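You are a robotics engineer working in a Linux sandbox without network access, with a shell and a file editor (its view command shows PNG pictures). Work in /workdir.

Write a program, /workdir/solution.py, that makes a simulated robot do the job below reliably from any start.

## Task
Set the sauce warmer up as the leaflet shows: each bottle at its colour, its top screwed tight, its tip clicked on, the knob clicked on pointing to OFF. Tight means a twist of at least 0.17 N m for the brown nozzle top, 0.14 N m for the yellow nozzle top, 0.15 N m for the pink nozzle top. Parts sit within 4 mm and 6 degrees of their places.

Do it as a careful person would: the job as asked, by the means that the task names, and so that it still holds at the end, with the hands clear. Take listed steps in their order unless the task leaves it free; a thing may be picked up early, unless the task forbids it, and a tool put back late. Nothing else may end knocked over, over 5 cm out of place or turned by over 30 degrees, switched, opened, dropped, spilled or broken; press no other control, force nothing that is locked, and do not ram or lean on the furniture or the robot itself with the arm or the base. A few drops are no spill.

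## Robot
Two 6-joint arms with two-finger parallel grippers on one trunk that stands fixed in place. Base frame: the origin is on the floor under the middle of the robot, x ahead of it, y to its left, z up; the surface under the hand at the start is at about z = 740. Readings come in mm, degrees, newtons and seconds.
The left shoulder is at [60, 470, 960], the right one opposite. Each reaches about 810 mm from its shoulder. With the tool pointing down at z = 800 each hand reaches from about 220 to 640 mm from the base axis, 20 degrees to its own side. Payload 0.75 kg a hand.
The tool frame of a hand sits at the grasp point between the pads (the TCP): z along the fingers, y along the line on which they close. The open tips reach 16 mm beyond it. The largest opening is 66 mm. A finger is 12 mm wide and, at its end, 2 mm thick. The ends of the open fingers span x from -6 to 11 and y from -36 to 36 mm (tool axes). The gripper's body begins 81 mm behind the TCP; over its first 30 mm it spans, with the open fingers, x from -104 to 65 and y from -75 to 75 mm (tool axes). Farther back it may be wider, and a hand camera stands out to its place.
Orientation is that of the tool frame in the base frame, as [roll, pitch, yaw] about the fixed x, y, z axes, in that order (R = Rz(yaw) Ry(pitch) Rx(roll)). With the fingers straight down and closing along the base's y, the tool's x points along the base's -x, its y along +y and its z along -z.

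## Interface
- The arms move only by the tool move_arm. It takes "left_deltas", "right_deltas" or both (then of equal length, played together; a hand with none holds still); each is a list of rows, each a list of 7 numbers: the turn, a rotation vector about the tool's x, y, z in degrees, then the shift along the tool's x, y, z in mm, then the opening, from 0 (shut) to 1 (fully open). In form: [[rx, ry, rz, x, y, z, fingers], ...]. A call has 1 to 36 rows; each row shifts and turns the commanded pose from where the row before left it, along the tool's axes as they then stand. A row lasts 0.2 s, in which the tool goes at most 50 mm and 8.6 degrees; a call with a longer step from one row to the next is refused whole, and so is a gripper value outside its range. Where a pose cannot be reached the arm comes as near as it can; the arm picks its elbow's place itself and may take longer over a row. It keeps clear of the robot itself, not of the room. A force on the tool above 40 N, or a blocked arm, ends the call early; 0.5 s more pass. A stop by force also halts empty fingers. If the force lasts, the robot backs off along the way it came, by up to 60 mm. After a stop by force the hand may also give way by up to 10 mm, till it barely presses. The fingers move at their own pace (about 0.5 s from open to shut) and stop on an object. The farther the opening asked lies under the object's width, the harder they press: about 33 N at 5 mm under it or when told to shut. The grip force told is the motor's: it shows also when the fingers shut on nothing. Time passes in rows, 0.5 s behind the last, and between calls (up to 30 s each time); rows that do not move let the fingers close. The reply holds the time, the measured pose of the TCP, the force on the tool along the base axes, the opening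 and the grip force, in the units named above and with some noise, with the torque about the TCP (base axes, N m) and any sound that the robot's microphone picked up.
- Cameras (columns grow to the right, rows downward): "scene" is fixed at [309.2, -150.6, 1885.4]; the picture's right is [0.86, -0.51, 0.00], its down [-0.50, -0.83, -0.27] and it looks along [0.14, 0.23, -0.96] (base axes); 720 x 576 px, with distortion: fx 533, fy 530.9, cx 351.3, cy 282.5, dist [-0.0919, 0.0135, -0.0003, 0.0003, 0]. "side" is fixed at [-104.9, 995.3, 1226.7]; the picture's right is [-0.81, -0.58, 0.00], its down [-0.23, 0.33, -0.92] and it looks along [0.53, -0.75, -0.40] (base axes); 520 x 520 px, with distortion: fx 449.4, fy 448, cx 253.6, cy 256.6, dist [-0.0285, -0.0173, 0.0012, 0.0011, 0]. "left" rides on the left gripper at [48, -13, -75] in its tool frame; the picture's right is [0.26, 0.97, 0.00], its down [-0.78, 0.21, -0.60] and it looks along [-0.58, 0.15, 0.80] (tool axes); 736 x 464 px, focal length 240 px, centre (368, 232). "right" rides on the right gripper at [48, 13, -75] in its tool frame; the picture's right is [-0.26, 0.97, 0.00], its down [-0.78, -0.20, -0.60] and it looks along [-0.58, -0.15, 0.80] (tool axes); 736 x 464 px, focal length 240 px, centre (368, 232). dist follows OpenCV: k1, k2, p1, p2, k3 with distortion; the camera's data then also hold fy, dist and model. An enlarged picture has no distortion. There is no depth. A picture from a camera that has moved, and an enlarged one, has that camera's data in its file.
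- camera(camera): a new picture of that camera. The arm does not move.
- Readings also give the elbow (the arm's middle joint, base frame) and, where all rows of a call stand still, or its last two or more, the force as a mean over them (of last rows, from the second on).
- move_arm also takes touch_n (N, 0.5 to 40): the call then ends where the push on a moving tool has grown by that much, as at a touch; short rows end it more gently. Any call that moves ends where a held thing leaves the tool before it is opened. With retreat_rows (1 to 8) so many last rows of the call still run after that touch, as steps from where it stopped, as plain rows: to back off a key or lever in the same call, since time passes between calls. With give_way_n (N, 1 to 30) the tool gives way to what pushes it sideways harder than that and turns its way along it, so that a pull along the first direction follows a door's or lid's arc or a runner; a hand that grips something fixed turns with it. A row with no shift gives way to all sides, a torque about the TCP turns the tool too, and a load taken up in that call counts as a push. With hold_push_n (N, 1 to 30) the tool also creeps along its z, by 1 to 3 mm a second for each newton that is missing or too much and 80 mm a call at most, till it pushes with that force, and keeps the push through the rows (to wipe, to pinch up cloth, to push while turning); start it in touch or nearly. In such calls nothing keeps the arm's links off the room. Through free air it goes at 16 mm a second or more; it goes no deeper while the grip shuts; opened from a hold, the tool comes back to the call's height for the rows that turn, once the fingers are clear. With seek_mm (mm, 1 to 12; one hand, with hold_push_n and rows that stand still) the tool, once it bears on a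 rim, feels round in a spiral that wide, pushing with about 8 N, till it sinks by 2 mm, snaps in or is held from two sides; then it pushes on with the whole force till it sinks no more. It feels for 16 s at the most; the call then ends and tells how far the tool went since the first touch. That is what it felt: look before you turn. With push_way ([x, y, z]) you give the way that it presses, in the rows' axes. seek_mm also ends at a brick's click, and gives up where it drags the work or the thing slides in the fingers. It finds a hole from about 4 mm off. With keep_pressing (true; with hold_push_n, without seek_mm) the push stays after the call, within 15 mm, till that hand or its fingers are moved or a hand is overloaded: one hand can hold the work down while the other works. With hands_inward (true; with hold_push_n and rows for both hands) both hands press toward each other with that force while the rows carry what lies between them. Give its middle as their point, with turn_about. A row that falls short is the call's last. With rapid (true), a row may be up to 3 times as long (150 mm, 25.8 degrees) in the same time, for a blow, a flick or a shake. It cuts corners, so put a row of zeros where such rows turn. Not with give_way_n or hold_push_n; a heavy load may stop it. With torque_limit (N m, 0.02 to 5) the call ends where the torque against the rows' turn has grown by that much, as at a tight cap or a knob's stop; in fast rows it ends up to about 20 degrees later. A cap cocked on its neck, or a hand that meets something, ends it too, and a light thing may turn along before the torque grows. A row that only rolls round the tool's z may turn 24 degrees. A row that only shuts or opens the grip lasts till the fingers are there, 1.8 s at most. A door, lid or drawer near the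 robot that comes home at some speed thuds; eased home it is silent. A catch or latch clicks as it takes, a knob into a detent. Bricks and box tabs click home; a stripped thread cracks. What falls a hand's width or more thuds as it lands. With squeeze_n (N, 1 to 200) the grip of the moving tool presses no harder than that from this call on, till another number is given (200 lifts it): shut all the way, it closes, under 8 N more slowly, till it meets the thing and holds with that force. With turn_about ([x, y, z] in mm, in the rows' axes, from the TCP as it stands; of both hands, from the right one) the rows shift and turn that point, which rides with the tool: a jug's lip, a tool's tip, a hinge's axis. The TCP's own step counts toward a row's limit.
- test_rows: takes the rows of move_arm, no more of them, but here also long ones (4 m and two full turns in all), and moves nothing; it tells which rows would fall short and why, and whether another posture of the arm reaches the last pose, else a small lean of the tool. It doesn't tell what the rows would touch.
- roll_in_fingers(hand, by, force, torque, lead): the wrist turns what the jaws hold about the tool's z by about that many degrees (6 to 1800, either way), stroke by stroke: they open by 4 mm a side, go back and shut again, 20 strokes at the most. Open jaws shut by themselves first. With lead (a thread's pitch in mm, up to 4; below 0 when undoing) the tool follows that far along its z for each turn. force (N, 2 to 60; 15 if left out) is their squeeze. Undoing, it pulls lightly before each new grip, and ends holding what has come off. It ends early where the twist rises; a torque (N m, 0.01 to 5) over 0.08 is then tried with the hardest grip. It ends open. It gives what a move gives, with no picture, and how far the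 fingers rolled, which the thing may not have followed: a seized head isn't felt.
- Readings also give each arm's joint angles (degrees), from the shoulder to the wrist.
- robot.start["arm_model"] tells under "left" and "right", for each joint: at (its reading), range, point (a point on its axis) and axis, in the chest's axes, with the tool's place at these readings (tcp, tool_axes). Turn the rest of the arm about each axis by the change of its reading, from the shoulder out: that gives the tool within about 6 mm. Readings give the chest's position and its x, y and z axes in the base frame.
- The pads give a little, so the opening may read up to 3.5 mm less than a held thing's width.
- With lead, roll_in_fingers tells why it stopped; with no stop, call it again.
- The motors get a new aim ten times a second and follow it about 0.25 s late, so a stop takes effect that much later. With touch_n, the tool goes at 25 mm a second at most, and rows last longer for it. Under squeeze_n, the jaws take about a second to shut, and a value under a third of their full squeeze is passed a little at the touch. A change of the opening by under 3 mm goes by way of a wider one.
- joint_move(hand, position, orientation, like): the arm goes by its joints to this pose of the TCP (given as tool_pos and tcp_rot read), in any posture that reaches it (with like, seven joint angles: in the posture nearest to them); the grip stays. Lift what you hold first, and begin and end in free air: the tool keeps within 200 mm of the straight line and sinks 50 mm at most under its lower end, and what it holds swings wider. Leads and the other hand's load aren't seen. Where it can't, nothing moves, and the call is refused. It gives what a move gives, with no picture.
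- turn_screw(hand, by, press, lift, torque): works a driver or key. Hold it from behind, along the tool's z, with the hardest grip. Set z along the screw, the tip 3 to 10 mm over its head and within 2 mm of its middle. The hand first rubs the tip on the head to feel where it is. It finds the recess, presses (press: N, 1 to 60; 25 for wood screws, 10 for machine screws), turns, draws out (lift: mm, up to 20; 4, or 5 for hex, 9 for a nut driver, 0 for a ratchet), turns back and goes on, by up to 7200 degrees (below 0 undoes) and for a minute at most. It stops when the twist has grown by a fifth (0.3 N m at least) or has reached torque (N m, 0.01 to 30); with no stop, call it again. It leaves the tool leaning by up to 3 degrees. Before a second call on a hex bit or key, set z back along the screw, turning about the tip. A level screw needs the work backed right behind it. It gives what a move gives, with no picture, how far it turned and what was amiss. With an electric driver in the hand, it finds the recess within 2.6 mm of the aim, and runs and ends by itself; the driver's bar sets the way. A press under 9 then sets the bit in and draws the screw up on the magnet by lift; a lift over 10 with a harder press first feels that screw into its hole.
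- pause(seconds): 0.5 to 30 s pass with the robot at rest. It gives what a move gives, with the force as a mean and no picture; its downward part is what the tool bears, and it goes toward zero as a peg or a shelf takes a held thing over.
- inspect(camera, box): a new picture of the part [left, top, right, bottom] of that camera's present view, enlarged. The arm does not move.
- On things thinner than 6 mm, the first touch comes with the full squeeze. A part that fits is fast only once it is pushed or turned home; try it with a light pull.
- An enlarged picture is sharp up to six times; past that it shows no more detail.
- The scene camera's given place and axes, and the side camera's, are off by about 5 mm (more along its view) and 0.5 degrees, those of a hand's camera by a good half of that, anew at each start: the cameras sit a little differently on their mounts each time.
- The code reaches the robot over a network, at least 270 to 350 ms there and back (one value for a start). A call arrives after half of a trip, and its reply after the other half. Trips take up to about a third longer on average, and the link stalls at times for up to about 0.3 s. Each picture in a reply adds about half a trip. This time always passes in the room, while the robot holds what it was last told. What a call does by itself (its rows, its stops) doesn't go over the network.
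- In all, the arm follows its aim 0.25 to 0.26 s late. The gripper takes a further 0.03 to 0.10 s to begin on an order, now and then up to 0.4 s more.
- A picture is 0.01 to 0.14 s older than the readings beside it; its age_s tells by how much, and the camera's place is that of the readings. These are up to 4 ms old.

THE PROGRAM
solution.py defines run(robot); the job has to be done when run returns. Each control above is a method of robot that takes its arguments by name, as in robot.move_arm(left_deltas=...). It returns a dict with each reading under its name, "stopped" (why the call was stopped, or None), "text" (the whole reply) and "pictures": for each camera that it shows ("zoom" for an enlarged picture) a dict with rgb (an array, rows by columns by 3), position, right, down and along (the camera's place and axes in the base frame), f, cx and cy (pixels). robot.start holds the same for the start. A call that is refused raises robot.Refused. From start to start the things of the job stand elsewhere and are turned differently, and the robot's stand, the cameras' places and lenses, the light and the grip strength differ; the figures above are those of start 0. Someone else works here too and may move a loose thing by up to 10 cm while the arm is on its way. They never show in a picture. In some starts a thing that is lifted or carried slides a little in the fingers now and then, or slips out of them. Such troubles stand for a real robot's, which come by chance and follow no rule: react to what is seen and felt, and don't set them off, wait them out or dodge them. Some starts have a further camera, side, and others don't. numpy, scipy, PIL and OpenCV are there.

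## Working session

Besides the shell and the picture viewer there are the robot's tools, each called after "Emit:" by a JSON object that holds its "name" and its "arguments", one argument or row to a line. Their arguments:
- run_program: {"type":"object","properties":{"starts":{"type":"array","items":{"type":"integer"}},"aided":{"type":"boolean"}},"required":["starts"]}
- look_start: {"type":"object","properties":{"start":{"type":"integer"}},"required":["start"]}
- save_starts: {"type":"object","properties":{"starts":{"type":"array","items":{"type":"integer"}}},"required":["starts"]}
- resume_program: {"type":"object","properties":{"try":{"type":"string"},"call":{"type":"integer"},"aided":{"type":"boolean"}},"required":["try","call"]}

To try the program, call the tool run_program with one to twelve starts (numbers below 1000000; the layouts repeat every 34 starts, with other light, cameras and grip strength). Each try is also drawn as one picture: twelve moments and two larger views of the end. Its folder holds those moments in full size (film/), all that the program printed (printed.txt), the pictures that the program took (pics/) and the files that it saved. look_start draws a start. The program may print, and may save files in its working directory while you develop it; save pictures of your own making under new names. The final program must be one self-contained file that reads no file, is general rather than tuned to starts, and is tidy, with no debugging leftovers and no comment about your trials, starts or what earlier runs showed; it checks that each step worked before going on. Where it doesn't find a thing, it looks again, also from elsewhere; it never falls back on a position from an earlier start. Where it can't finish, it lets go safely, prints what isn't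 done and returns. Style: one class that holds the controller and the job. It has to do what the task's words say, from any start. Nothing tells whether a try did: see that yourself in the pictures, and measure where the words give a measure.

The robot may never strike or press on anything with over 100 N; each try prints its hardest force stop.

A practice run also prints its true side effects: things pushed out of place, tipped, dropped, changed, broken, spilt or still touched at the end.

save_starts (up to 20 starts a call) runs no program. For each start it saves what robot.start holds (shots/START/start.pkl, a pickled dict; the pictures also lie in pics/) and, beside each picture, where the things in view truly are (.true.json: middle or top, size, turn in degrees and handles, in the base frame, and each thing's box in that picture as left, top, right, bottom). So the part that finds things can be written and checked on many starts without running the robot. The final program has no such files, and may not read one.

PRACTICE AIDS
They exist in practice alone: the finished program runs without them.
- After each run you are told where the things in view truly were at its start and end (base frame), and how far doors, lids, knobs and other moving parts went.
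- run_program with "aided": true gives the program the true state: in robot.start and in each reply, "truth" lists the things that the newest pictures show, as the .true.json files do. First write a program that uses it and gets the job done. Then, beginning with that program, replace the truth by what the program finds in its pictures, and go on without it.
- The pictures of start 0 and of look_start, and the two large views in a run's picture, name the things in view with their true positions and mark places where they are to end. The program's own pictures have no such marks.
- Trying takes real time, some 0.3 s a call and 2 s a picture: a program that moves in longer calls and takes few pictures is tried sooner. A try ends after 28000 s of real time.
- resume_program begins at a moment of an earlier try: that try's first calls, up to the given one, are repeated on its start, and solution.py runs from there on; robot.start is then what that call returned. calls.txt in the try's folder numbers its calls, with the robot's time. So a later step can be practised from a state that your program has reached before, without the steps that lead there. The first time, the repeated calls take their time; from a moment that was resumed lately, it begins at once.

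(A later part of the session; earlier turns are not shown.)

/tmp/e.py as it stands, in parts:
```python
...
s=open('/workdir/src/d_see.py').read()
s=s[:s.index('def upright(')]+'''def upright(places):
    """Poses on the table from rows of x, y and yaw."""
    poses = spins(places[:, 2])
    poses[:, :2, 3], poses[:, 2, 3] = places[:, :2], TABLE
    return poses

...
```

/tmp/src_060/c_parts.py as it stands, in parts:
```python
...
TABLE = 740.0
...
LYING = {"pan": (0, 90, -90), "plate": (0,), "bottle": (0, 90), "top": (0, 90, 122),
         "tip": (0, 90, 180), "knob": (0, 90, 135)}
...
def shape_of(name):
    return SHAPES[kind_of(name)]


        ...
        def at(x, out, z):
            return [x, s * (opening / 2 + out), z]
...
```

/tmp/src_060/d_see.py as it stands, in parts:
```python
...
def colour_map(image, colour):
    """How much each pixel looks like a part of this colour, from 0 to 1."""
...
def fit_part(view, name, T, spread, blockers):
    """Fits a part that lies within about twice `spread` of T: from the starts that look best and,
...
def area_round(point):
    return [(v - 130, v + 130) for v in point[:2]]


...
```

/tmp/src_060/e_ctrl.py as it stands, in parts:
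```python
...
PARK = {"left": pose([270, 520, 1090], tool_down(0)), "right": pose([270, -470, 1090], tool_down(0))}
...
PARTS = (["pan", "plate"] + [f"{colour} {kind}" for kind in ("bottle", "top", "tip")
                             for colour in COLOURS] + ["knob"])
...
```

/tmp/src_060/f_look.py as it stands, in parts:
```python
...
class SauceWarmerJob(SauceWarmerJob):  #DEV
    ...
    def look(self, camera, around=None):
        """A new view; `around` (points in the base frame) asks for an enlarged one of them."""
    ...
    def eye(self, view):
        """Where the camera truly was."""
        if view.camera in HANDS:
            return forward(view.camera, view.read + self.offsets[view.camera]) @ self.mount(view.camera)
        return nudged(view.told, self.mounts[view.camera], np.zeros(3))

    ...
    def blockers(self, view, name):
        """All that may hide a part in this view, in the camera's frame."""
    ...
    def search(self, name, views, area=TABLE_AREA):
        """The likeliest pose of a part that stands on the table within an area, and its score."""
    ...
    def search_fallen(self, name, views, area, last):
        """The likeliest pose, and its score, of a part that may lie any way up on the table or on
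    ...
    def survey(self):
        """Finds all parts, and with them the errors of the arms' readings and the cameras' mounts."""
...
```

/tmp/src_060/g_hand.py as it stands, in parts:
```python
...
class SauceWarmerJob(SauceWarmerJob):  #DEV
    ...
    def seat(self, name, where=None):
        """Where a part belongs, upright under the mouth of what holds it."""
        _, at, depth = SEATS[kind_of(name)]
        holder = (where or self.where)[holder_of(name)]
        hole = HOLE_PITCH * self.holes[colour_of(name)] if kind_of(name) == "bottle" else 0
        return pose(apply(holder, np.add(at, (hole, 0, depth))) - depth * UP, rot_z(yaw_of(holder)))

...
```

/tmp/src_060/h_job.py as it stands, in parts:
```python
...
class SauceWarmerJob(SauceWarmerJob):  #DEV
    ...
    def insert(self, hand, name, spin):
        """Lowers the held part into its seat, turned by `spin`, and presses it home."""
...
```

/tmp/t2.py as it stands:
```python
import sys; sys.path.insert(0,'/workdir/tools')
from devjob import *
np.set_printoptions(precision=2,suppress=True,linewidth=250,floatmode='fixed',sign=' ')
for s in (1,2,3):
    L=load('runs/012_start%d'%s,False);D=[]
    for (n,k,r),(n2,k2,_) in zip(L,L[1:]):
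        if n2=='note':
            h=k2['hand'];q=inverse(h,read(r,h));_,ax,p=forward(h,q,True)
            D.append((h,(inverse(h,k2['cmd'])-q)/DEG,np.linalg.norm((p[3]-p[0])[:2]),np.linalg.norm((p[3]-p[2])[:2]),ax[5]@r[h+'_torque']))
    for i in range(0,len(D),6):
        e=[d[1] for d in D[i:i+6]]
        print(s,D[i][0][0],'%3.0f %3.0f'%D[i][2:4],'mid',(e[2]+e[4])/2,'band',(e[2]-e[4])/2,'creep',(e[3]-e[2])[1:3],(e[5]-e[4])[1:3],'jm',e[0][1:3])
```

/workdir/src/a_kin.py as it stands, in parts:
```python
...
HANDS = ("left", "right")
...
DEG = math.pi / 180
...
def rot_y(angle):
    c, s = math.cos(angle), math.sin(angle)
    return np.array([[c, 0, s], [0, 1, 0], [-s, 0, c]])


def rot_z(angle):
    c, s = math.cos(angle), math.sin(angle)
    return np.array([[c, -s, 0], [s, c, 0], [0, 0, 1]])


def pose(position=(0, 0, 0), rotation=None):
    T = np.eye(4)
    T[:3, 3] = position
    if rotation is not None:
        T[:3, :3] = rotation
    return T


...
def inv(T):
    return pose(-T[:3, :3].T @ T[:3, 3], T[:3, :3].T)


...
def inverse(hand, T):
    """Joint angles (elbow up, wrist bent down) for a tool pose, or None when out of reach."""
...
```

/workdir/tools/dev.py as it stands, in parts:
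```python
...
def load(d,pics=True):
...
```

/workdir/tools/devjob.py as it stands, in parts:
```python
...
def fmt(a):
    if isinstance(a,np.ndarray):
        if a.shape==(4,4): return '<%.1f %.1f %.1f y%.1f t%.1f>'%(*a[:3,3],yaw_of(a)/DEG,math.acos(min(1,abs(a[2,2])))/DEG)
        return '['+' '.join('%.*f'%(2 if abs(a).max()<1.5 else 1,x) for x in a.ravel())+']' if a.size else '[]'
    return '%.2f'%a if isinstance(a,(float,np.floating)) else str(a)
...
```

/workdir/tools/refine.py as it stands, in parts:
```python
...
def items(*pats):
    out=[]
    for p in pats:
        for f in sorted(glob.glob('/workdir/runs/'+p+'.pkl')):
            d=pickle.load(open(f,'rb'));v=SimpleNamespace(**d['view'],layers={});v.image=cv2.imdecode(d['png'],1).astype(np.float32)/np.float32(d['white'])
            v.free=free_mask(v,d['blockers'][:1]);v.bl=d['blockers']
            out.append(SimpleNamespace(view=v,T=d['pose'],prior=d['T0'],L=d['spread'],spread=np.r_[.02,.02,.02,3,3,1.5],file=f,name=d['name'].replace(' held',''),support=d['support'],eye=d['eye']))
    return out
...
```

Emit:
{"name": "run_program", "arguments": {
  "starts": [500,503,507,511,516,520]
}}

```text
start 500: the program ran to its end; ended at 2178 s after 970 calls; force stops 2, the hardest at 40 N; side effects: sw choc tip is still touched; picture: runs/060_start500/film.png
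truly, at the start (base frame, mm): warmer housing middle [416.0, 220.0, 788.0], turned -90.0 degrees; water pan middle [585.0, 565.0, 782.0], turned -47.0 degrees; bottle plate middle [338.0, 517.0, 757.0], turned -54.0 degrees; brown squeeze bottle middle [689.0, -191.0, 814.0], turned -93.0 degrees; yellow squeeze bottle middle [521.0, -1.0, 814.0], turned -61.0 degrees; pink squeeze bottle middle [590.0, -118.0, 814.0], turned -102.0 degrees; brown nozzle top middle [411.0, -46.0, 761.0], turned -147.0 degrees; brown tip cap middle [340.0, -162.0, 749.0], turned 172.0 degrees; yellow nozzle top middle [290.0, -130.0, 761.0], turned 164.0 degrees; yellow tip cap middle [513.0, 88.0, 749.0], turned 35.0 degrees; pink nozzle top middle [512.0, -254.0, 761.0], turned 158.0 degrees; pink tip cap middle [337.0, 19.0, 749.0], turned 139.0 degrees; thermostat knob middle [281.0, -5.0, 753.0], turned 17.0 degrees; leaflet middle [704.0, 161.0, 873.0], turned -90.0 degrees
truly, at the end (base frame, mm): warmer housing middle [416.0, 220.0, 788.0], turned -90.0 degrees; water pan middle [420.0, 252.0, 802.0], turned -90.0 degrees; bottle plate middle [419.0, 251.0, 851.0], turned -90.0 degrees; brown squeeze bottle middle [420.0, 322.0, 838.0], turned 72.0 degrees; yellow squeeze bottle middle [419.0, 252.0, 838.0], turned 46.0 degrees; pink squeeze bottle middle [420.0, 179.0, 838.0], turned 99.0 degrees; brown nozzle top middle [420.0, 322.0, 921.0], turned 31.0 degrees; brown tip cap middle [295.0, -263.0, 748.0], turned -68.0 degrees; yellow nozzle top middle [419.0, 252.0, 921.0], turned -16.0 degrees; yellow tip cap middle [419.0, 252.0, 942.0], turned -25.0 degrees; pink nozzle top middle [420.0, 179.0, 921.0], turned -2.0 degrees; pink tip cap middle [420.0, 179.0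, 942.0], turned 33.0 degrees; thermostat knob middle [281.0, -5.0, 753.0], turned 17.0 degrees
Trouble: the right arm was stopped in row 1 (right hand): the force on the tool passed its limit at 40 N (the readings are from after the stop); the commanded pose is now the measured one.
Trouble: the brown tip could not be picked up.
Trouble: the brown tip could not be picked up.
Trouble: the right arm was stopped in row 6 (right hand): the force on the tool passed its limit at 40 N (the readings are from after the stop); the commanded pose is now the measured one.
Trouble: there is no room to put the brown tip down.
Trouble: there is no room to put the brown tip down.
Trouble: there is no room to put the brown tip down.
Trouble: there is no room to put the brown tip down.
Trouble: there is no room to put the brown tip down.
Trouble: there is no room to put the brown tip down.
Not done: the brown tip isn't fitted.
Not done: the knob isn't fitted.

start 503: the program ran to its end; ended at 1584 s after 744 calls; force stops 0; side effects: none; picture: runs/060_start503/film.png
truly, at the start (base frame, mm): warmer housing middle [432.0, 193.0, 788.0], turned -176.0 degrees; water pan middle [628.0, 524.0, 782.0], turned -21.0 degrees; bottle plate middle [396.0, 483.0, 757.0], turned -80.0 degrees; brown squeeze bottle middle [684.0, -300.0, 814.0], turned -89.0 degrees; yellow squeeze bottle middle [477.0, 37.0, 814.0], turned 2.0 degrees; pink squeeze bottle middle [674.0, -147.0, 814.0], turned 29.0 degrees; brown nozzle top middle [453.0, -99.0, 761.0], turned 128.0 degrees; brown tip cap middle [314.0, -158.0, 749.0], turned 46.0 degrees; yellow nozzle top middle [554.0, -223.0, 761.0], turned 88.0 degrees; yellow tip cap middle [320.0, -53.0, 749.0],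 turned -40.0 degrees; pink nozzle top middle [359.0, -291.0, 761.0], turned 64.0 degrees; pink tip cap middle [599.0, -135.0, 749.0], turned 151.0 degrees; thermostat knob middle [362.0, 44.0, 753.0], turned 156.0 degrees
truly, at the end (base frame, mm): warmer housing middle [432.0, 193.0, 788.0], turned -176.0 degrees; water pan middle [465.0, 191.0, 802.0], turned 4.0 degrees; bottle plate middle [465.0, 191.0, 851.0], turned -176.0 degrees; brown squeeze bottle middle [536.0, 197.0, 838.0], turned -133.0 degrees; yellow squeeze bottle middle [465.0, 192.0, 838.0], turned -161.0 degrees; pink squeeze bottle middle [393.0, 185.0, 838.0], turned -77.0 degrees; brown nozzle top middle [536.0, 197.0, 921.0], turned 126.0 degrees; brown tip cap middle [536.0, 197.0, 942.0], turned 91.0 degrees; yellow nozzle top middle [465.0, 192.0, 921.0], turned 32.0 degrees; yellow tip cap middle [465.0, 192.0, 942.0], turned -22.0 degrees; pink nozzle top middle [393.0, 185.0, 921.0], turned 5.0 degrees; pink tip cap middle [393.0, 185.0, 942.0], turned -145.0 degrees; thermostat knob middle [313.0, 181.0, 840.0], turned -177.0 degrees

start 507: the program ran to its end; ended at 1968 s after 985 calls; force stops 0; side effects: none; picture: runs/060_start507/film.png
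truly, at the start (base frame, mm): warmer housing middle [470.0, 90.0, 788.0], turned -90.0 degrees; water pan middle [584.0, 496.0, 782.0], turned -150.0 degrees; bottle plate middle [357.0, 467.0, 757.0], turned -101.0 degrees; brown squeeze bottle middle [604.0, -354.0, 814.0], turned 177.0 degrees; yellow squeeze bottle middle [571.0, -126.0, 814.0], turned -99.0 degrees; pink squeeze bottle middle [560.0, -242.0, 814.0], turned -89.0 degrees; brown nozzle top middle [317.0, -51.0, 761.0], turned -31.0 degrees; brown tip cap middle [565.0, 59.0, 749.0], turned 66.0 degrees; yellow nozzle top middle [418.0, -133.0, 761.0], turned -36.0 degrees; yellow tip cap middle [289.0, -186.0, 749.0], turned 170.0 degrees; pink nozzle top middle [392.0, -341.0, 761.0], turned -57.0 degrees; pink tip cap middle [578.0, -41.0, 749.0], turned -180.0 degrees; thermostat knob middle [312.0, 61.0, 753.0], turned 120.0 degrees
truly, at the end (base frame, mm): warmer housing middle [471.0, 98.0, 788.0], turned -86.0 degrees; water pan middle [473.0, 129.0, 802.0], turned 94.0 degrees; bottle plate middle [473.0, 130.0, 851.0], turned -86.0 degrees; brown squeeze bottle middle [467.0, 200.0, 838.0], turned -24.0 degrees; yellow squeeze bottle middle [473.0, 129.0, 838.0], turned 125.0 degrees; pink squeeze bottle middle [480.0, 60.0, 838.0], turned 8.0 degrees; brown nozzle top middle [467.0, 200.0, 921.0], turned 82.0 degrees; brown tip cap middle [467.0, 200.0, 942.0], turned 87.0 degrees; yellow nozzle top middle [473.0, 129.0, 921.0], turned 97.0 degrees; yellow tip cap middle [473.0, 129.0, 942.0], turned 158.0 degrees; pink nozzle top middle [480.0, 60.0, 921.0], turned 43.0 degrees; pink tip cap middle [480.0, 60.0, 942.0], turned -71.0 degrees; thermostat knob middle [485.0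, -20.0, 840.0], turned -85.0 degrees

start 511: the program ran to its end; ended at 1744 s after 851 calls; force stops 2, the hardest at 40 N; side effects: none; picture: runs/060_start511/film.png
truly, at the start (base frame, mm): warmer housing middle [455.0, 212.0, 788.0], turned -86.0 degrees; water pan middle [540.0, 530.0, 782.0], turned -102.0 degrees; bottle plate middle [294.0, 458.0, 757.0], turned -95.0 degrees; brown squeeze bottle middle [558.0, -172.0, 814.0], turned 110.0 degrees; yellow squeeze bottle middle [495.0, -72.0, 814.0], turned -124.0 degrees; pink squeeze bottle middle [578.0, -79.0, 814.0], turned 104.0 degrees; brown nozzle top middle [408.0, -35.0, 761.0], turned -121.0 degrees; brown tip cap middle [529.0, 18.0, 749.0], turned 100.0 degrees; yellow nozzle top middle [380.0, -115.0, 761.0], turned -171.0 degrees; yellow tip cap middle [268.0, -95.0, 749.0], turned 46.0 degrees; pink nozzle top middle [399.0, -197.0, 761.0], turned 162.0 degrees; pink tip cap middle [278.0, 112.0, 749.0], turned 165.0 degrees; thermostat knob middle [343.0, 110.0, 753.0], turned -83.0 degrees; leaflet middle [724.0, 190.0, 873.0], turned -90.0 degrees
truly, at the end (base frame, mm): warmer housing middle [455.0, 212.0, 788.0], turned -86.0 degrees; water pan middle [457.0, 243.0, 802.0], turned 94.0 degrees; bottle plate middle [457.0, 245.0, 851.0], turned -86.0 degrees; brown squeeze bottle middle [452.0, 314.0, 838.0], turned -103.0 degrees; yellow squeeze bottle middle [456.0, 244.0, 838.0], turned 131.0 degrees; pink squeeze bottle middle [463.0, 173.0, 839.0], turned -2.0 degrees; brown nozzle top middle [452.0, 314.0, 921.0], turned 17.0 degrees; brown tip cap middle [452.0, 314.0, 942.0], turned 119.0 degrees; yellow nozzle top middle [456.0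, 244.0, 921.0], turned -54.0 degrees; yellow tip cap middle [456.0, 244.0, 942.0], turned 94.0 degrees; pink nozzle top middle [463.0, 173.0, 921.0], turned -26.0 degrees; pink tip cap middle [463.0, 173.0, 942.0], turned 154.0 degrees; thermostat knob middle [469.0, 94.0, 840.0], turned -85.0 degrees
Trouble: the left arm was stopped in row 9 (left hand): the force on the tool passed its limit at 40 N (the readings are from after the stop); the commanded pose is now the measured one.
Trouble: the left arm was stopped in row 9 (left hand): the force on the tool passed its limit at 40 N (the readings are from after the stop); the commanded pose is now the measured one.

start 516: the program ran to its end; ended at 1815 s after 881 calls; force stops 0; side effects: none; picture: runs/060_start516/film.png
truly, at the start (base frame, mm): warmer housing middle [495.0, 105.0, 788.0], turned -86.0 degrees; water pan middle [557.0, 459.0, 782.0], turned 108.0 degrees; bottle plate middle [334.0, 323.0, 757.0], turned -93.0 degrees; brown squeeze bottle middle [639.0, -358.0, 814.0], turned 149.0 degrees; yellow squeeze bottle middle [528.0, -183.0, 814.0], turned -111.0 degrees; pink squeeze bottle middle [509.0, -287.0, 814.0], turned 41.0 degrees; brown nozzle top middle [414.0, -120.0, 761.0], turned -173.0 degrees; brown tip cap middle [607.0, -259.0, 749.0], turned 142.0 degrees; yellow nozzle top middle [431.0, -200.0, 761.0], turned 2.0 degrees; yellow tip cap middle [588.0, -152.0, 749.0], turned 177.0 degrees; pink nozzle top middle [327.0, -292.0, 761.0], turned 73.0 degrees; pink tip cap middle [274.0, 34.0, 749.0], turned -118.0 degrees; thermostat knob middle [305.0, 146.0, 753.0], turned -17.0 degrees; leaflet middle [700.0, 90.0, 873.0], turned -91.0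 degrees
truly, at the end (base frame, mm): warmer housing middle [495.0, 105.0, 788.0], turned -86.0 degrees; water pan middle [497.0, 136.0, 802.0], turned 94.0 degrees; bottle plate middle [496.0, 135.0, 851.0], turned -86.0 degrees; brown squeeze bottle middle [493.0, 206.0, 838.0], turned -13.0 degrees; yellow squeeze bottle middle [497.0, 136.0, 838.0], turned 98.0 degrees; pink squeeze bottle middle [503.0, 66.0, 839.0], turned 152.0 degrees; brown nozzle top middle [493.0, 206.0, 921.0], turned -49.0 degrees; brown tip cap middle [493.0, 206.0, 942.0], turned 160.0 degrees; yellow nozzle top middle [497.0, 136.0, 921.0], turned -179.0 degrees; yellow tip cap middle [497.0, 136.0, 942.0], turned 165.0 degrees; pink nozzle top middle [503.0, 66.0, 921.0], turned -179.0 degrees; pink tip cap middle [503.0, 66.0, 942.0], turned -40.0 degrees; thermostat knob middle [508.0, -14.0, 840.0], turned -86.0 degrees

start 520: the program ran to its end; ended at 1953 s after 993 calls; force stops 1, the hardest at 40 N; side effects: none; picture: runs/060_start520/film.png
truly, at the start (base frame, mm): warmer housing middle [470.0, 40.0, 788.0], turned -90.0 degrees; water pan middle [536.0, 371.0, 782.0], turned -97.0 degrees; bottle plate middle [348.0, 344.0, 757.0], turned -101.0 degrees; brown squeeze bottle middle [583.0, -344.0, 814.0], turned 144.0 degrees; yellow squeeze bottle middle [529.0, -193.0, 814.0], turned 172.0 degrees; pink squeeze bottle middle [640.0, -256.0, 814.0], turned -124.0 degrees; brown nozzle top middle [317.0, -82.0, 761.0], turned -63.0 degrees; brown tip cap middle [299.0, -399.0, 749.0], turned -76.0 degrees; yellow nozzle top middle [380.0, -293.0, 761.0], turned 63.0 degrees; yellow tip cap middle [366.0, -225.0, 749.0], turned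 61.0 degrees; pink nozzle top middle [396.0, -380.0, 761.0], turned 154.0 degrees; pink tip cap middle [592.0, 39.0, 749.0], turned -109.0 degrees; thermostat knob middle [376.0, -153.0, 753.0], turned -2.0 degrees; leaflet middle [726.0, 101.0, 873.0], turned -89.0 degrees
truly, at the end (base frame, mm): warmer housing middle [465.0, 35.0, 788.0], turned -91.0 degrees; water pan middle [470.0, 67.0, 802.0], turned -91.0 degrees; bottle plate middle [470.0, 68.0, 851.0], turned -91.0 degrees; brown squeeze bottle middle [471.0, 138.0, 838.0], turned -59.0 degrees; yellow squeeze bottle middle [471.0, 67.0, 838.0], turned -118.0 degrees; pink squeeze bottle middle [468.0, -4.0, 838.0], turned -41.0 degrees; brown nozzle top middle [471.0, 138.0, 921.0], turned 29.0 degrees; brown tip cap middle [471.0, 138.0, 942.0], turned -48.0 degrees; yellow nozzle top middle [471.0, 67.0, 921.0], turned 123.0 degrees; yellow tip cap middle [471.0, 67.0, 942.0], turned 74.0 degrees; pink nozzle top middle [468.0, -4.0, 921.0], turned -80.0 degrees; pink tip cap middle [468.0, -4.0, 942.0], turned 146.0 degrees; thermostat knob middle [467.0, -84.0, 840.0], turned -90.0 degrees
```

```bash
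cd /workdir; ls runs/060_start500; ls runs/060_start500/pics | wc -l; ls runs/060_start500/pics | tail -5; grep -n -i "force\|stopp" runs/060_start500/calls.txt | grep -v torque | cut -c1-200; grep -n -i "force\|stopp" runs/060_start511/calls.txt | grep -v torque| cut -c1-200; sed -n 1,5p runs/060_start500/calls.txt | cut -c1-300; cat tools/calls.py; cat tools/mont.py
```

```text
calls.txt
film
film.png
pics
printed.txt
solution.py
508
995_zoom.png
997_right.json
997_right.png
999_right.json
999_right.png
1 1.1 s joint_move
2 5.1 s move_arm
3 6.2 s joint_move
4 8.8 s move_arm
5 9.2 s camera
import sys; sys.path.insert(0,'/workdir/tools')
from devjob import *
run,a,b=sys.argv[1],int(sys.argv[2]),int(sys.argv[3]);off=int(sys.argv[4]) if len(sys.argv)>4 else 0
L=[x for x in load('/workdir/runs/'+run,False) if x[0]!='note']
for i in range(a,b+1):
    n,k,r=L[i-off]
    h='left' if 'left_deltas' in k or k.get('hand')=='left' else 'right' if 'right_deltas' in k or k.get('hand') else None
    if not h: continue
    rows=np.array(k.get(h+'_deltas',[[0]*7]))
    print(i,n[:5],h[0],len(rows),fmt(rows[:,3:6].sum(0)),r[h+'_tool_pos'],'F',r[h+'_wrist_force'],'q',r[h+'_joint angles'],(r['stopped'] or '')[11:50])
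import sys,cv2,numpy as np
def mont(ims,cols,out,scale=1.0,labels=None):
    ims=[cv2.imread(i) if isinstance(i,str) else i for i in ims]
    ims=[cv2.resize(i,None,fx=scale,fy=scale,interpolation=cv2.INTER_AREA if scale<1 else cv2.INTER_CUBIC) for i in ims]
    h=max(i.shape[0] for i in ims);w=max(i.shape[1] for i in ims)
    rows=(len(ims)+cols-1)//cols
    M=np.zeros((rows*h,cols*w,3),np.uint8)
    for k,i in enumerate(ims):
        if i.ndim==2: i=cv2.cvtColor(i,cv2.COLOR_GRAY2BGR)
        i=i.copy()
        if labels: cv2.putText(i,str(labels[k]),(4,18),0,0.6,(0,255,255),2)
        M[k//cols*h:k//cols*h+i.shape[0],k%cols*w:k%cols*w+i.shape[1]]=i
    cv2.imwrite(out,M)
if __name__=='__main__':
    import os
    fs=sys.argv[4:]
    mont(fs,int(sys.argv[2]),sys.argv[1],float(sys.argv[3]),[os.path.basename(f)[:-4] for f in fs])
```

View /workdir/runs/060_start500/film.png

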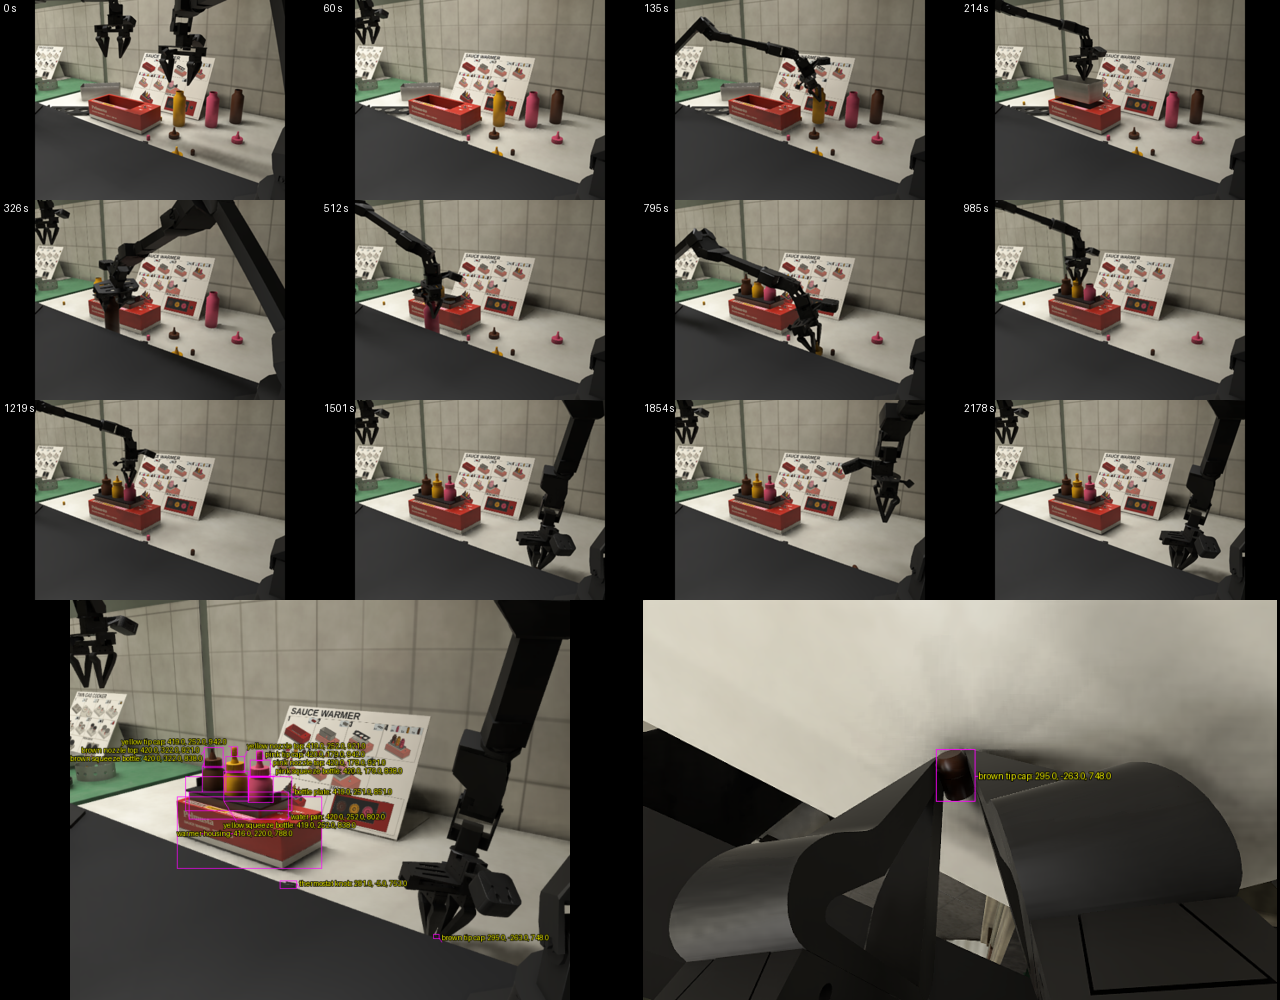

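```bash
cd /workdir/runs/060_start500 && ls pics | grep png | sort -n | tr '\n' ' ' | sed 's/.png//g' | cut -c1-3500; echo; awk '$2>1400' calls.txt | awk '{printf "%s:%s:%s ", $1,int($2),substr($4,1,1)}' | cut -c1-3000; cat pics/995_zoom.json
```

```text
000_left 000_right 000_scene 000_side 006_left 009_left 011_left 014_left 016_left 019_left 023_right 025_right 028_right 030_right 033_right 035_right 038_scene 040_scene 043_right 045_right 049_left 052_left 055_zoom 057_zoom 065_zoom 067_zoom 076_zoom 080_zoom 085_zoom 088_zoom 096_zoom 099_zoom 106_zoom 109_zoom 110_scene 119_zoom 125_zoom 134_zoom 136_zoom 142_zoom 144_zoom 145_scene 151_zoom 160_zoom 164_zoom 172_zoom 175_zoom 183_zoom 188_zoom 196_zoom 199_zoom 200_zoom 208_zoom 215_zoom 218_zoom 220_zoom 229_zoom 231_zoom 232_zoom 236_zoom 239_zoom 241_zoom 247_zoom 250_zoom 254_zoom 261_zoom 263_zoom 271_zoom 275_zoom 283_zoom 285_zoom 286_zoom 291_zoom 293_zoom 300_zoom 303_zoom 305_zoom 312_zoom 315_zoom 316_zoom 320_zoom 326_zoom 329_zoom 332_zoom 409_zoom 412_zoom 414_zoom 421_zoom 423_zoom 424_zoom 430_zoom 432_zoom 434_zoom 440_zoom 443_zoom 447_zoom 517_zoom 520_zoom 523_zoom 528_zoom 530_zoom 539_zoom 543_zoom 552_zoom 554_zoom 555_zoom 559_zoom 566_zoom 569_zoom 572_zoom 638_zoom 641_zoom 644_zoom 646_right 649_right 651_right 653_zoom 662_zoom 664_zoom 671_zoom 674_zoom 679_zoom 681_zoom 693_zoom 695_zoom 696_zoom 698_zoom 699_zoom 701_zoom 702_zoom 704_zoom 711_zoom 713_zoom 714_zoom 717_zoom 724_zoom 728_zoom 730_zoom 735_zoom 737_zoom 738_zoom 741_zoom 748_zoom 751_zoom 754_zoom 761_zoom 763_zoom 771_zoom 774_zoom 782_zoom 784_zoom 792_zoom 795_zoom 802_zoom 808_zoom 811_right 813_right 816_right 818_zoom 820_right 822_right 824_right 826_zoom 828_right 830_right 832_right 834_zoom 836_right 838_right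 840_right 843_zoom 845_zoom 847_right 849_right 851_right 857_zoom 859_zoom 860_zoom 862_zoom 863_zoom 865_zoom 866_zoom 869_zoom 871_right 873_right 875_right 877_zoom 880_right 882_right 884_right 886_zoom 888_right 890_right 892_right 894_zoom 896_right 898_right 900_right 903_zoom 905_right 907_right 910_right 912_zoom 914_right 916_right 918_right 921_zoom 923_right 925_right 927_right 929_zoom 931_right 933_right 935_right 942_zoom 944_zoom 945_zoom 947_zoom 948_zoom 950_zoom 951_zoom 954_zoom 956_right 958_right 960_right 962_zoom 964_right 966_right 968_right 970_zoom 972_right 974_right 976_right 979_zoom 981_right 983_right 985_right 987_zoom 989_right 991_right 993_right 995_zoom 997_right 999_right 1001_right 1003_zoom 1014_zoom 1017_zoom 1023_zoom 1025_zoom 1027_zoom 1029_zoom 1031_zoom 1033_zoom 

656:1401:m 657:1401:i 658:1408:m 659:1408:i 660:1408:i 661:1412:m 662:1414:m 663:1414:i 664:1416:m 665:1418:m 666:1419:j 667:1420:m 668:1422:m 669:1424:m 670:1424:i 671:1427:m 672:1428:m 673:1429:i 674:1435:m 675:1435:i 676:1437:m 677:1439:m 678:1441:m 679:1443:m 680:1443:i 681:1448:m 682:1449:i 683:1449:i 684:1453:m 685:1455:m 686:1456:i 687:1457:m 688:1459:m 689:1460:j 690:1461:m 691:1463:m 692:1465:m 693:1466:i 694:1468:m 695:1469:m 696:1470:i 697:1475:m 698:1480:m 699:1481:i 700:1483:m 701:1485:m 702:1487:m 703:1488:m 704:1490:m 705:1492:m 706:1492:i 707:1495:m 708:1495:i 709:1498:m 710:1500:m 711:1502:j 712:1503:m 713:1504:m 714:1506:m 715:1507:i 716:1509:m 717:1512:m 718:1512:i 719:1515:m 720:1517:m 721:1518:m 722:1519:m 723:1521:m 724:1523:m 725:1525:m 726:1525:i 727:1528:m 728:1529:i 729:1531:m 730:1533:m 731:1535:m 732:1536:j 733:1537:m 734:1539:m 735:1541:m 736:1541:i 737:1543:m 738:1546:m 739:1547:i 740:1549:m 741:1551:m 742:1553:m 743:1554:m 744:1556:m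 745:1558:m 746:1558:i 747:1562:m 748:1563:j 749:1564:m 750:1566:m 751:1568:m 752:1568:i 753:1570:m 754:1575:m 755:1575:c 756:1579:m 757:1579:c 758:1583:m 759:1584:c 760:1592:m 761:1593:i 762:1597:m 763:1597:c 764:1601:m 765:1602:c 766:1605:m 767:1606:c 768:1618:m 769:1618:i 770:1624:m 771:1624:c 772:1628:m 773:1628:c 774:1632:m 775:1632:c 776:1645:m 777:1646:i 778:1651:m 779:1651:c 780:1655:m 781:1656:c 782:1659:m 783:1660:c 784:1669:m 785:1669:i 786:1673:m 787:1673:i 788:1678:m 789:1678:c 790:1682:m 791:1682:c 792:1686:m 793:1686:c 794:1692:j 795:1694:m 796:1696:m 797:1701:m 798:1705:m 799:1705:i 800:1708:m 801:1709:i 802:1709:i 803:1712:m 804:1712:i 805:1713:i 806:1716:m 807:1716:i 808:1717:i 809:1722:m 810:1727:m 811:1727:i 812:1733:m 813:1733:c 814:1737:m 815:1737:c 816:1741:m 817:1742:c 818:1755:m 819:1755:i 820:1760:m 821:1761:c 822:1764:m 823:1765:c 824:1769:m 825:1769:c 826:1783:m 827:1783:i 828:1789:m 829:1789:c 830:1793:m 831:1793:c 832:1797:m 833:1797:c 834:1810:m 835:1811:i 836:1816:m 837:1816:c 838:1820:m 839:1820:c 840:1824:m 841:1825:c 842:1839:m 843:1840:m 844:1840:i 845:1845:m 846:1846:c 847:1850:m 848:1850:c 849:1854:m 850:1854:c 851:1864:m 852:1864:i 853:1868:m 854:1869:c 855:1873:m 856:1873:c 857:1877:m 858:1877:c 859:1891:m 860:1892:m 861:1893:i 862:1898:m 863:1898:c 864:1902:m 865:1903:c 866:1906:m 867:1907:c 868:1920:m 869:1920:i 870:1926:m 871:1926:c 872:1930:m 873:1930:c 874:1934:m 875:1934:c 876:1940:j 877:1942:m 878:1944:m 879:1949:m 880:1953:m 881:1953:i 882:1956:m 883:1957:i 884:1957:i 885:1960:m 886:1960:i 887:1961:i 888:1964:m 889:1964:i 890:1965:i 891:1970:m 892:1976:m 893:1976:i 894:1981:m 895:1982:c 896:1986:m 897:1986:c 898:1990:m 899:1990:c 900:2003:m 901:2003:i 902:2009:m 903:2009:c 904:2013:m 905:2013:c 906:2017:m 907:2017:c 908:2030:m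 909:2030:i 910:2035:m 911:2036:c 912:2039:m 913:2040:c 914:2044:m 915:2044:c 916:2056:m 917:2056:i 918:2062:m 919:2062:c 920:2066:m 921:2066:c 922:2070:m 923:2070:c 924:2079:m 925:2079:i 926:2087:m 927:2088:c 928:2091
{"position": [313.2, -290.5, 880.9], "right": [0.8394, -0.4696, -0.2737], "down": [-0.4965, -0.8674, -0.0349], "along": [-0.221, 0.1652, -0.9612], "f": 1196.9, "cx": 285.7, "cy": 349.2, "age_s": 0.046}
```

```bash
cd /workdir/runs/060_start500/pics && python3 /workdir/tools/mont.py /workdir/view/m500.png 6 0.35 638_zoom.png 641_zoom.png 644_zoom.png 653_zoom.png 662_zoom.png 664_zoom.png 671_zoom.png 674_zoom.png 754_zoom.png 761_zoom.png 763_zoom.png 771_zoom.png 774_zoom.png 782_zoom.png 784_zoom.png 792_zoom.png 795_zoom.png 802_zoom.png 808_zoom.png 811_right.png 818_zoom.png 826_zoom.png 834_zoom.png 843_zoom.png 845_zoom.png 869_zoom.png 995_zoom.png 1003_zoom.png 1014_zoom.png 1017_zoom.png
```

```text
(no output)
```

View /workdir/view/m500.png

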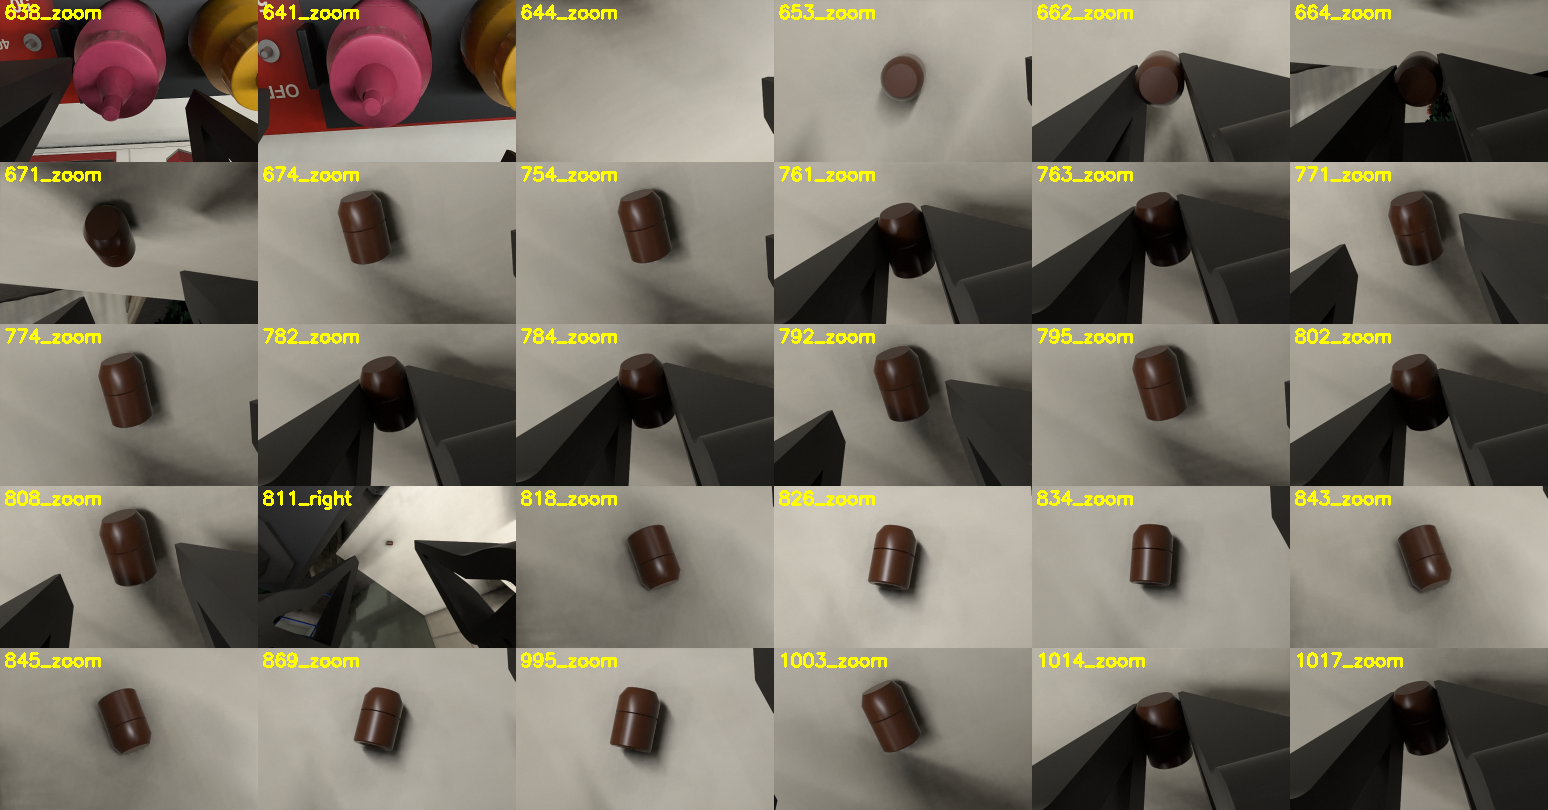

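```bash
cd /workdir && cat > tools/pics.py <<'EOF'
"""offline state from the pics of a run of the real file"""
import sys; sys.path.insert(0,'/workdir/tools')
from devjob import *
import json
def picture(f):
    d=json.load(open(f[:-4]+'.json'));d['rgb']=cv2.imread(f)[...,::-1];return d
class Feed:
    Refused=KeyError;n=0
    def __init__(s,run):
        s.files=sorted(glob.glob(f'/workdir/runs/{run}/pics/*.png'),key=lambda f:int(os.path.basename(f).split('_')[0]))
        s.start={'pictures':{f[:-4].split('_')[-1]:picture(f) for f in s.files if '/000_' in f},'clock':0,'left_opening':66.,'right_opening':66.};s.r=s;s.seek(1)
    def seek(s,n): s.queue=[f for f in s.files if int(os.path.basename(f).split('_')[0])>=n]
    def camera(s,camera,**k):
        f=s.queue.pop(0);s.n=int(os.path.basename(f).split('_')[0]);return {'pictures':{camera:picture(f),'zoom':picture(f)}}
    inspect=camera
class Off(Dev):
    def __init__(s,run):
        super().__init__(Feed(run));s.at={h:inverse(h,PARK[h]) for h in HANDS};c=f'/tmp/off_{run}.pkl'
        if not os.path.exists(c):
            s.survey();pickle.dump({k:v for k,v in vars(s).items() if k!='robot'},open(c,'wb'))
        vars(s).update(pickle.load(open(c,'rb')))
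    def joints(s,h): return s.at[h].copy()
    def travel(s,h,T,*a):
        o=HANDS[h=='left'];s.at[o]=inverse(o,PARK[o]);s.at[h]=inverse(h,T)
    def fit_upto(s,names):
        for n in names: s.where[n]=s.seat(n);s.fitted.append(n)
def ax(T): return fmt(T)+' axis '+fmt(T[:3,2])
EOF
cat > /tmp/a500.py <<'EOF'
import sys; sys.path.insert(0,'/workdir/tools')
from pics import *
j=Off('060_start500');print(j.table,{n:fmt(T) for n,T in j.where.items()})
j.fit_upto(PARTS[:8]);n='brown tip';last=j.where[n]
j.missed.append((n,last[:3,3]))
j.robot.seek(646);V=[j.look('right') for _ in range(3)];area=area_round(last[:3,3])
a=j.search(n,V,area);print('upright',a[0],ax(a[1]))
b=j.search_fallen(n,V,area,last);print('fallen',b[0],ax(b[1]))
EOF
time python3 /tmp/a500.py 2>&1 | grep -v " search\| calib" | cut -c1-900 | tail -20; grep -n "DEV" src/f_look.py | cut -c1-200
```

```text
  19    0.0 fingers left 0.88 [3.8 1.0 5.6]
  35    0.0 fingers right 0.87 [1.9 -0.0 6.6]
  52    0.0 first [0.77 0.95 0.80 0.80 0.86 0.90 0.87 0.84] [0.12 0.15 0.96 0.78 0.91 0.77 0.71 1.00]
  52    0.0 first [0.73 0.31 0.44 0.45 0.55 0.38 0.50 0.42] [0.12 0.43 0.96 0.69 0.85 0.67 0.75 1.00]
  52    0.0 table [226.7 -272.7] [799.5 678.8] 205.68
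  52    0.0 labels [3.8 0.0 0.0 0.1 7.2 0.0 0.1 0.0 3.9] {'brown': -1, 'yellow': 0, 'pink': 1}
(array([ 226.7, -272.7]), array([799.5, 678.8])) {'housing': '<411.8 220.5 740.0 y-89.7 t0.0>', 'leaflet': '<701.9 161.6 740.0 y-89.6 t0.0>', 'plate': '<334.3 516.3 740.0 y125.8 t0.0>', 'pan': '<582.0 566.0 740.0 y133.4 t0.0>', 'pink bottle': '<587.5 -117.5 740.0 y0.0 t0.0>', 'yellow bottle': '<518.8 -0.8 740.0 y0.0 t0.0>', 'brown bottle': '<686.6 -189.9 740.0 y0.0 t0.0>', 'pink top': '<509.5 -253.1 740.0 y0.0 t0.0>', 'yellow top': '<287.6 -129.9 740.0 y0.0 t0.0>', 'brown top': '<408.2 -45.9 740.0 y0.0 t0.0>', 'knob': '<278.0 -5.1 740.0 y12.8 t0.0>', 'pink tip': '<334.3 18.7 740.0 y0.0 t0.0>', 'yellow tip': '<509.0 89.3 740.0 y0.0 t0.0>', 'brown tip': '<337.0 -161.3 740.0 y0.0 t0.0>'}
upright 0.51679025184853 <337.7 -220.7 740.0 y0.0 t0.0> axis [0.00 0.00 1.00]
fallen 0.6012607168296596 <336.6 -219.7 754.8 y-179.4 t29.7> axis [0.28 -0.41 -0.87]
1:from e_ctrl import *  #DEV
2:class SauceWarmerJob(SauceWarmerJob):  #DEV
113:        self.trace("search", name, round(best[0], 2), best[1])  #DEV
151:            self.candidate(score, rated.max(), depth, T)  #DEV
153:        self.trace("search fallen", name, round(best[0], 2), best[1])  #DEV
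200:        self.trace("calibrate", len(sightings), round(result.cost, 1), *[np.degrees(v) for v in self.offsets.values()], *[v[3:] for v in self.mounts.values()])  #DEV
212:        self.trace("fingers", view.camera, fit.support, back[:3, 3])  #DEV
274:        self.trace("labels", tones, self.holes)  #DEV
289:        self.trace("table", low, high, xs[np.cumprod(alike > 0.6 * seen) > 0].min(initial=low[0]))  #DEV
308:        for _, fits in both_ways: self.trace("first", np.array([f.support for f in fits]), np.array([f.share for f in fits]))  #DEV
343:        if getattr(self, "log", None) is not None: self.views = views  #DEV
real	0m48.739s
user	0m55.532s
sys	0m1.475s
```

```bash
cd /workdir && cat > /tmp/b500.py <<'EOF'
import sys; sys.path.insert(0,'/workdir/tools')
from pics import *
j=Off('060_start500');j.fit_upto(PARTS[:8]);n='brown tip';body=shape_of(n)
def rest(mid,tilt,yaw):
    R=rot_z(yaw)@rot_y(tilt*DEG);return pose([*(mid[:2]-R[:2]@body.middle),TABLE-np.min(body.corners@R[2])],R)
for k in (653,671,674,818,826,869,1003):
    j.robot.seek(k);v=j.look('right');E=j.eye(v)
    m=colour_map(v.image,'brown');m[:,-60:]=0;ys,xs=np.nonzero(m>.5);d=E[:3,:3]@[(np.median(xs)-v.cx)/v.f,(np.median(ys)-v.cy)/v.f,1];mid=E[:3,3]+d*(748-E[2,3])/d[2]
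    t=time.time();R=[]
    for tilt in LYING['tip']:
        for yaw in (np.arange(12)*30*DEG if tilt%180 else [0]):
            T=rest(mid,tilt,yaw);S=np.diag([(10 if tilt%180 else 1)*DEG,1*DEG,1e-3,2.5,2.5,2.5])
            f=fit_part(v,n,inv(E)@T,S,j.blockers(v,n));R.append((round(f.support,2),tilt,round(yaw/DEG),fmt((E@f.pose)[:3,2])))
    print(k,fmt(mid),'%.1fs'%(time.time()-t),'up',R[0][0],'down',R[-1][0],'lying',[r[0] for r in R[1:-1]],max(R))
EOF
python3 /tmp/b500.py | sed 's/np.float64//g; s/[()]//g'; cat tools/t2.py
```

```text
653 [337.3 -220.9 748.0] 6.0s up 0.73 down 0.71 lying [0.39, 0.32, 0.27, 0.31, 0.26, 0.31, 0.32, 0.24, 0.23, 0.29, 0.29, 0.26] 0.73, 0, 0, '[-0.00 0.00 1.00]'
671 [296.9 -247.5 748.0] 5.5s up 0.22 down 0.35 lying [0.29, 0.75, 0.75, 0.31, 0.32, 0.27, 0.31, 0.45, 0.35, 0.31, 0.35, 0.27] 0.75, 90, 60, '[0.74 0.68 0.01]'
674 [291.9 -251.4 748.0] 5.2s up 0.39 down 0.32 lying [0.36, 0.86, 0.86, 0.31, 0.24, 0.27, 0.31, 0.59, 0.44, 0.32, 0.27, 0.29] 0.86, 90, 60, '[0.73 0.69 0.00]'
818 [299.6 -254.8 748.0] 5.1s up 0.4 down 0.44 lying [0.3, 0.78, 0.77, 0.31, 0.33, 0.23, 0.28, 0.47, 0.44, 0.26, 0.36, 0.28] 0.78, 90, 30, '[0.71 0.70 0.00]'
826 [300.7 -253.9 748.0] 5.8s up 0.36 down 0.37 lying [0.38, 0.78, 0.81, 0.35, 0.29, 0.31, 0.36, 0.71, 0.72, 0.35, 0.37, 0.33] 0.81, 90, 60, '[0.71 0.70 0.01]'
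869 [300.8 -253.9 748.0] 5.9s up 0.32 down 0.47 lying [0.38, 0.77, 0.84, 0.33, 0.3, 0.32, 0.37, 0.71, 0.69, 0.34, 0.36, 0.33] 0.84, 90, 60, '[0.71 0.71 -0.01]'
1003 [300.3 -254.2 748.0] 5.4s up 0.41 down 0.37 lying [0.35, 0.86, 0.84, 0.28, 0.28, 0.27, 0.34, 0.56, 0.53, 0.32, 0.27, 0.27] 0.86, 90, 30, '[0.71 0.70 0.00]'
import sys; sys.path.insert(0,'/workdir/tools')
from devjob import *
import traceback
class Drop(Dev):
    drops={}
    def follow(s,hand,path,*a,**k):
        name=s.held.get(hand,('',))[0]
        if s.drops.get(name) and sys._getframe(1).f_code.co_name=='travel':
            n=max(1,int(len(path)*s.drops[name].pop(0)))
            super().follow(hand,path[:n],rest=0);s.jaws[hand]=min(66,s.opening(hand)+16)
            try: super().follow(hand,path[n:n+1],rest=3)
            finally: s.trace('DROPPED',name);s.true(name,cam='scene')
            s.lose(hand)
        return super().follow(hand,path,*a,**k)
    def persist(s,f,*a):
        for _ in range(4):
            try:
                if s.retrying: s.free_hands()
                if f==s.place: s.find_warmer()
                f(*a);s.retrying=False;print('ok',*a);return True
            except RuntimeError as e: s.failed();print('  ',str(e)[:60]);s.retrying=True;s.missed=[]
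        print('GAVE UP',*a)
    def carry(s,name):
        """takes it toward the warmer (dropping it on the way the first time), then stands it down"""
        if name not in s.where: s.find(name)
        s.make_room(name)
        if s.drops.get(name):
            p=s.fetch(name);T=p.goal@inv(s.held[p.hand][1]);s.travel(p.hand,s.raised(p.hand,T,T[2,3]+60),30)
        if not s.move_aside(name): raise RuntimeError('no plan')
        s.true(name,cam='scene')
    def seat(s,name,where=None):
        w=dict(where or s.where)
        if holder_of(name) not in s.fitted+['housing']: w[holder_of(name)]=s.seat(holder_of(name),w)
        return super().seat(name,w)
def catch(j):
    for n in PARTS[:5]: j.persist(j.place,n)
    for name,pull in (('yellow top',(-22,0,0)),('pink top',(18,-12,0)),('brown top',(5,22,0))):
        plan=j.fetch(name);hand=plan.hand;T=plan.goal@inv(j.held[hand][1])
        j.travel(hand,j.raised(hand,T,T[2,3]+77),30);spin=inv(j.seat(name))@plan.goal
        j.check_held(hand);j.look_at_seat(hand,name);goal=j.seat(name)@spin
        above=shifted(goal,11*UP)@inv(j.held[hand][1]);j.glide(hand,above,5,learn=.5)
        j.glide(hand,shifted(above,16*UP),4);print('CAUGHT (no)',j.has_caught(hand,name))
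        j.glide(hand,above,5);j.settle(hand,above,.7,2.5);j.heard=''
        j.trace('entered',j.enter(hand,goal[2,3]+7.2));j.relax(hand)
        j.glide(hand,shifted(j.tool(hand),20*UP),4);print('CAUGHT (yes)',j.has_caught(hand,name));j.true(name,holder_of(name),cam=hand)
        j.glide(hand,goal@inv(j.held[hand][1]),3)
        B=pose(goal[:3,3]-60*UP);j.glide(hand,shifted(B@pose(rotation=rot(np.cross(UP,pull)/95))@inv(B)@j.tool(hand),3*UP),3)
        j.fitted.append(name);j.turned[name]=0;j.relax(hand);j.let_go(hand,54);j.true(name,holder_of(name),cam=hand)
        j.persist(j.check_seated,hand,name);j.true(name,holder_of(name),cam=hand)
def run(robot,plans):
    for k,plan in enumerate(plans):
        try: os.mkdir('/tmp/ticket/%d'%k);break
        except FileExistsError: pass
    j=Drop(Log(robot));print('scenario',k,plan)
    try:
        j.survey();j.save('survey')
        if plan=='catch': return catch(j)
        j.drops={n:list(f) for n,f in plan.items()}
        for n in plan: j.persist(j.place if n in('pan','plate') else j.carry,n)
    except Exception: print(traceback.format_exc()[-600:])
```

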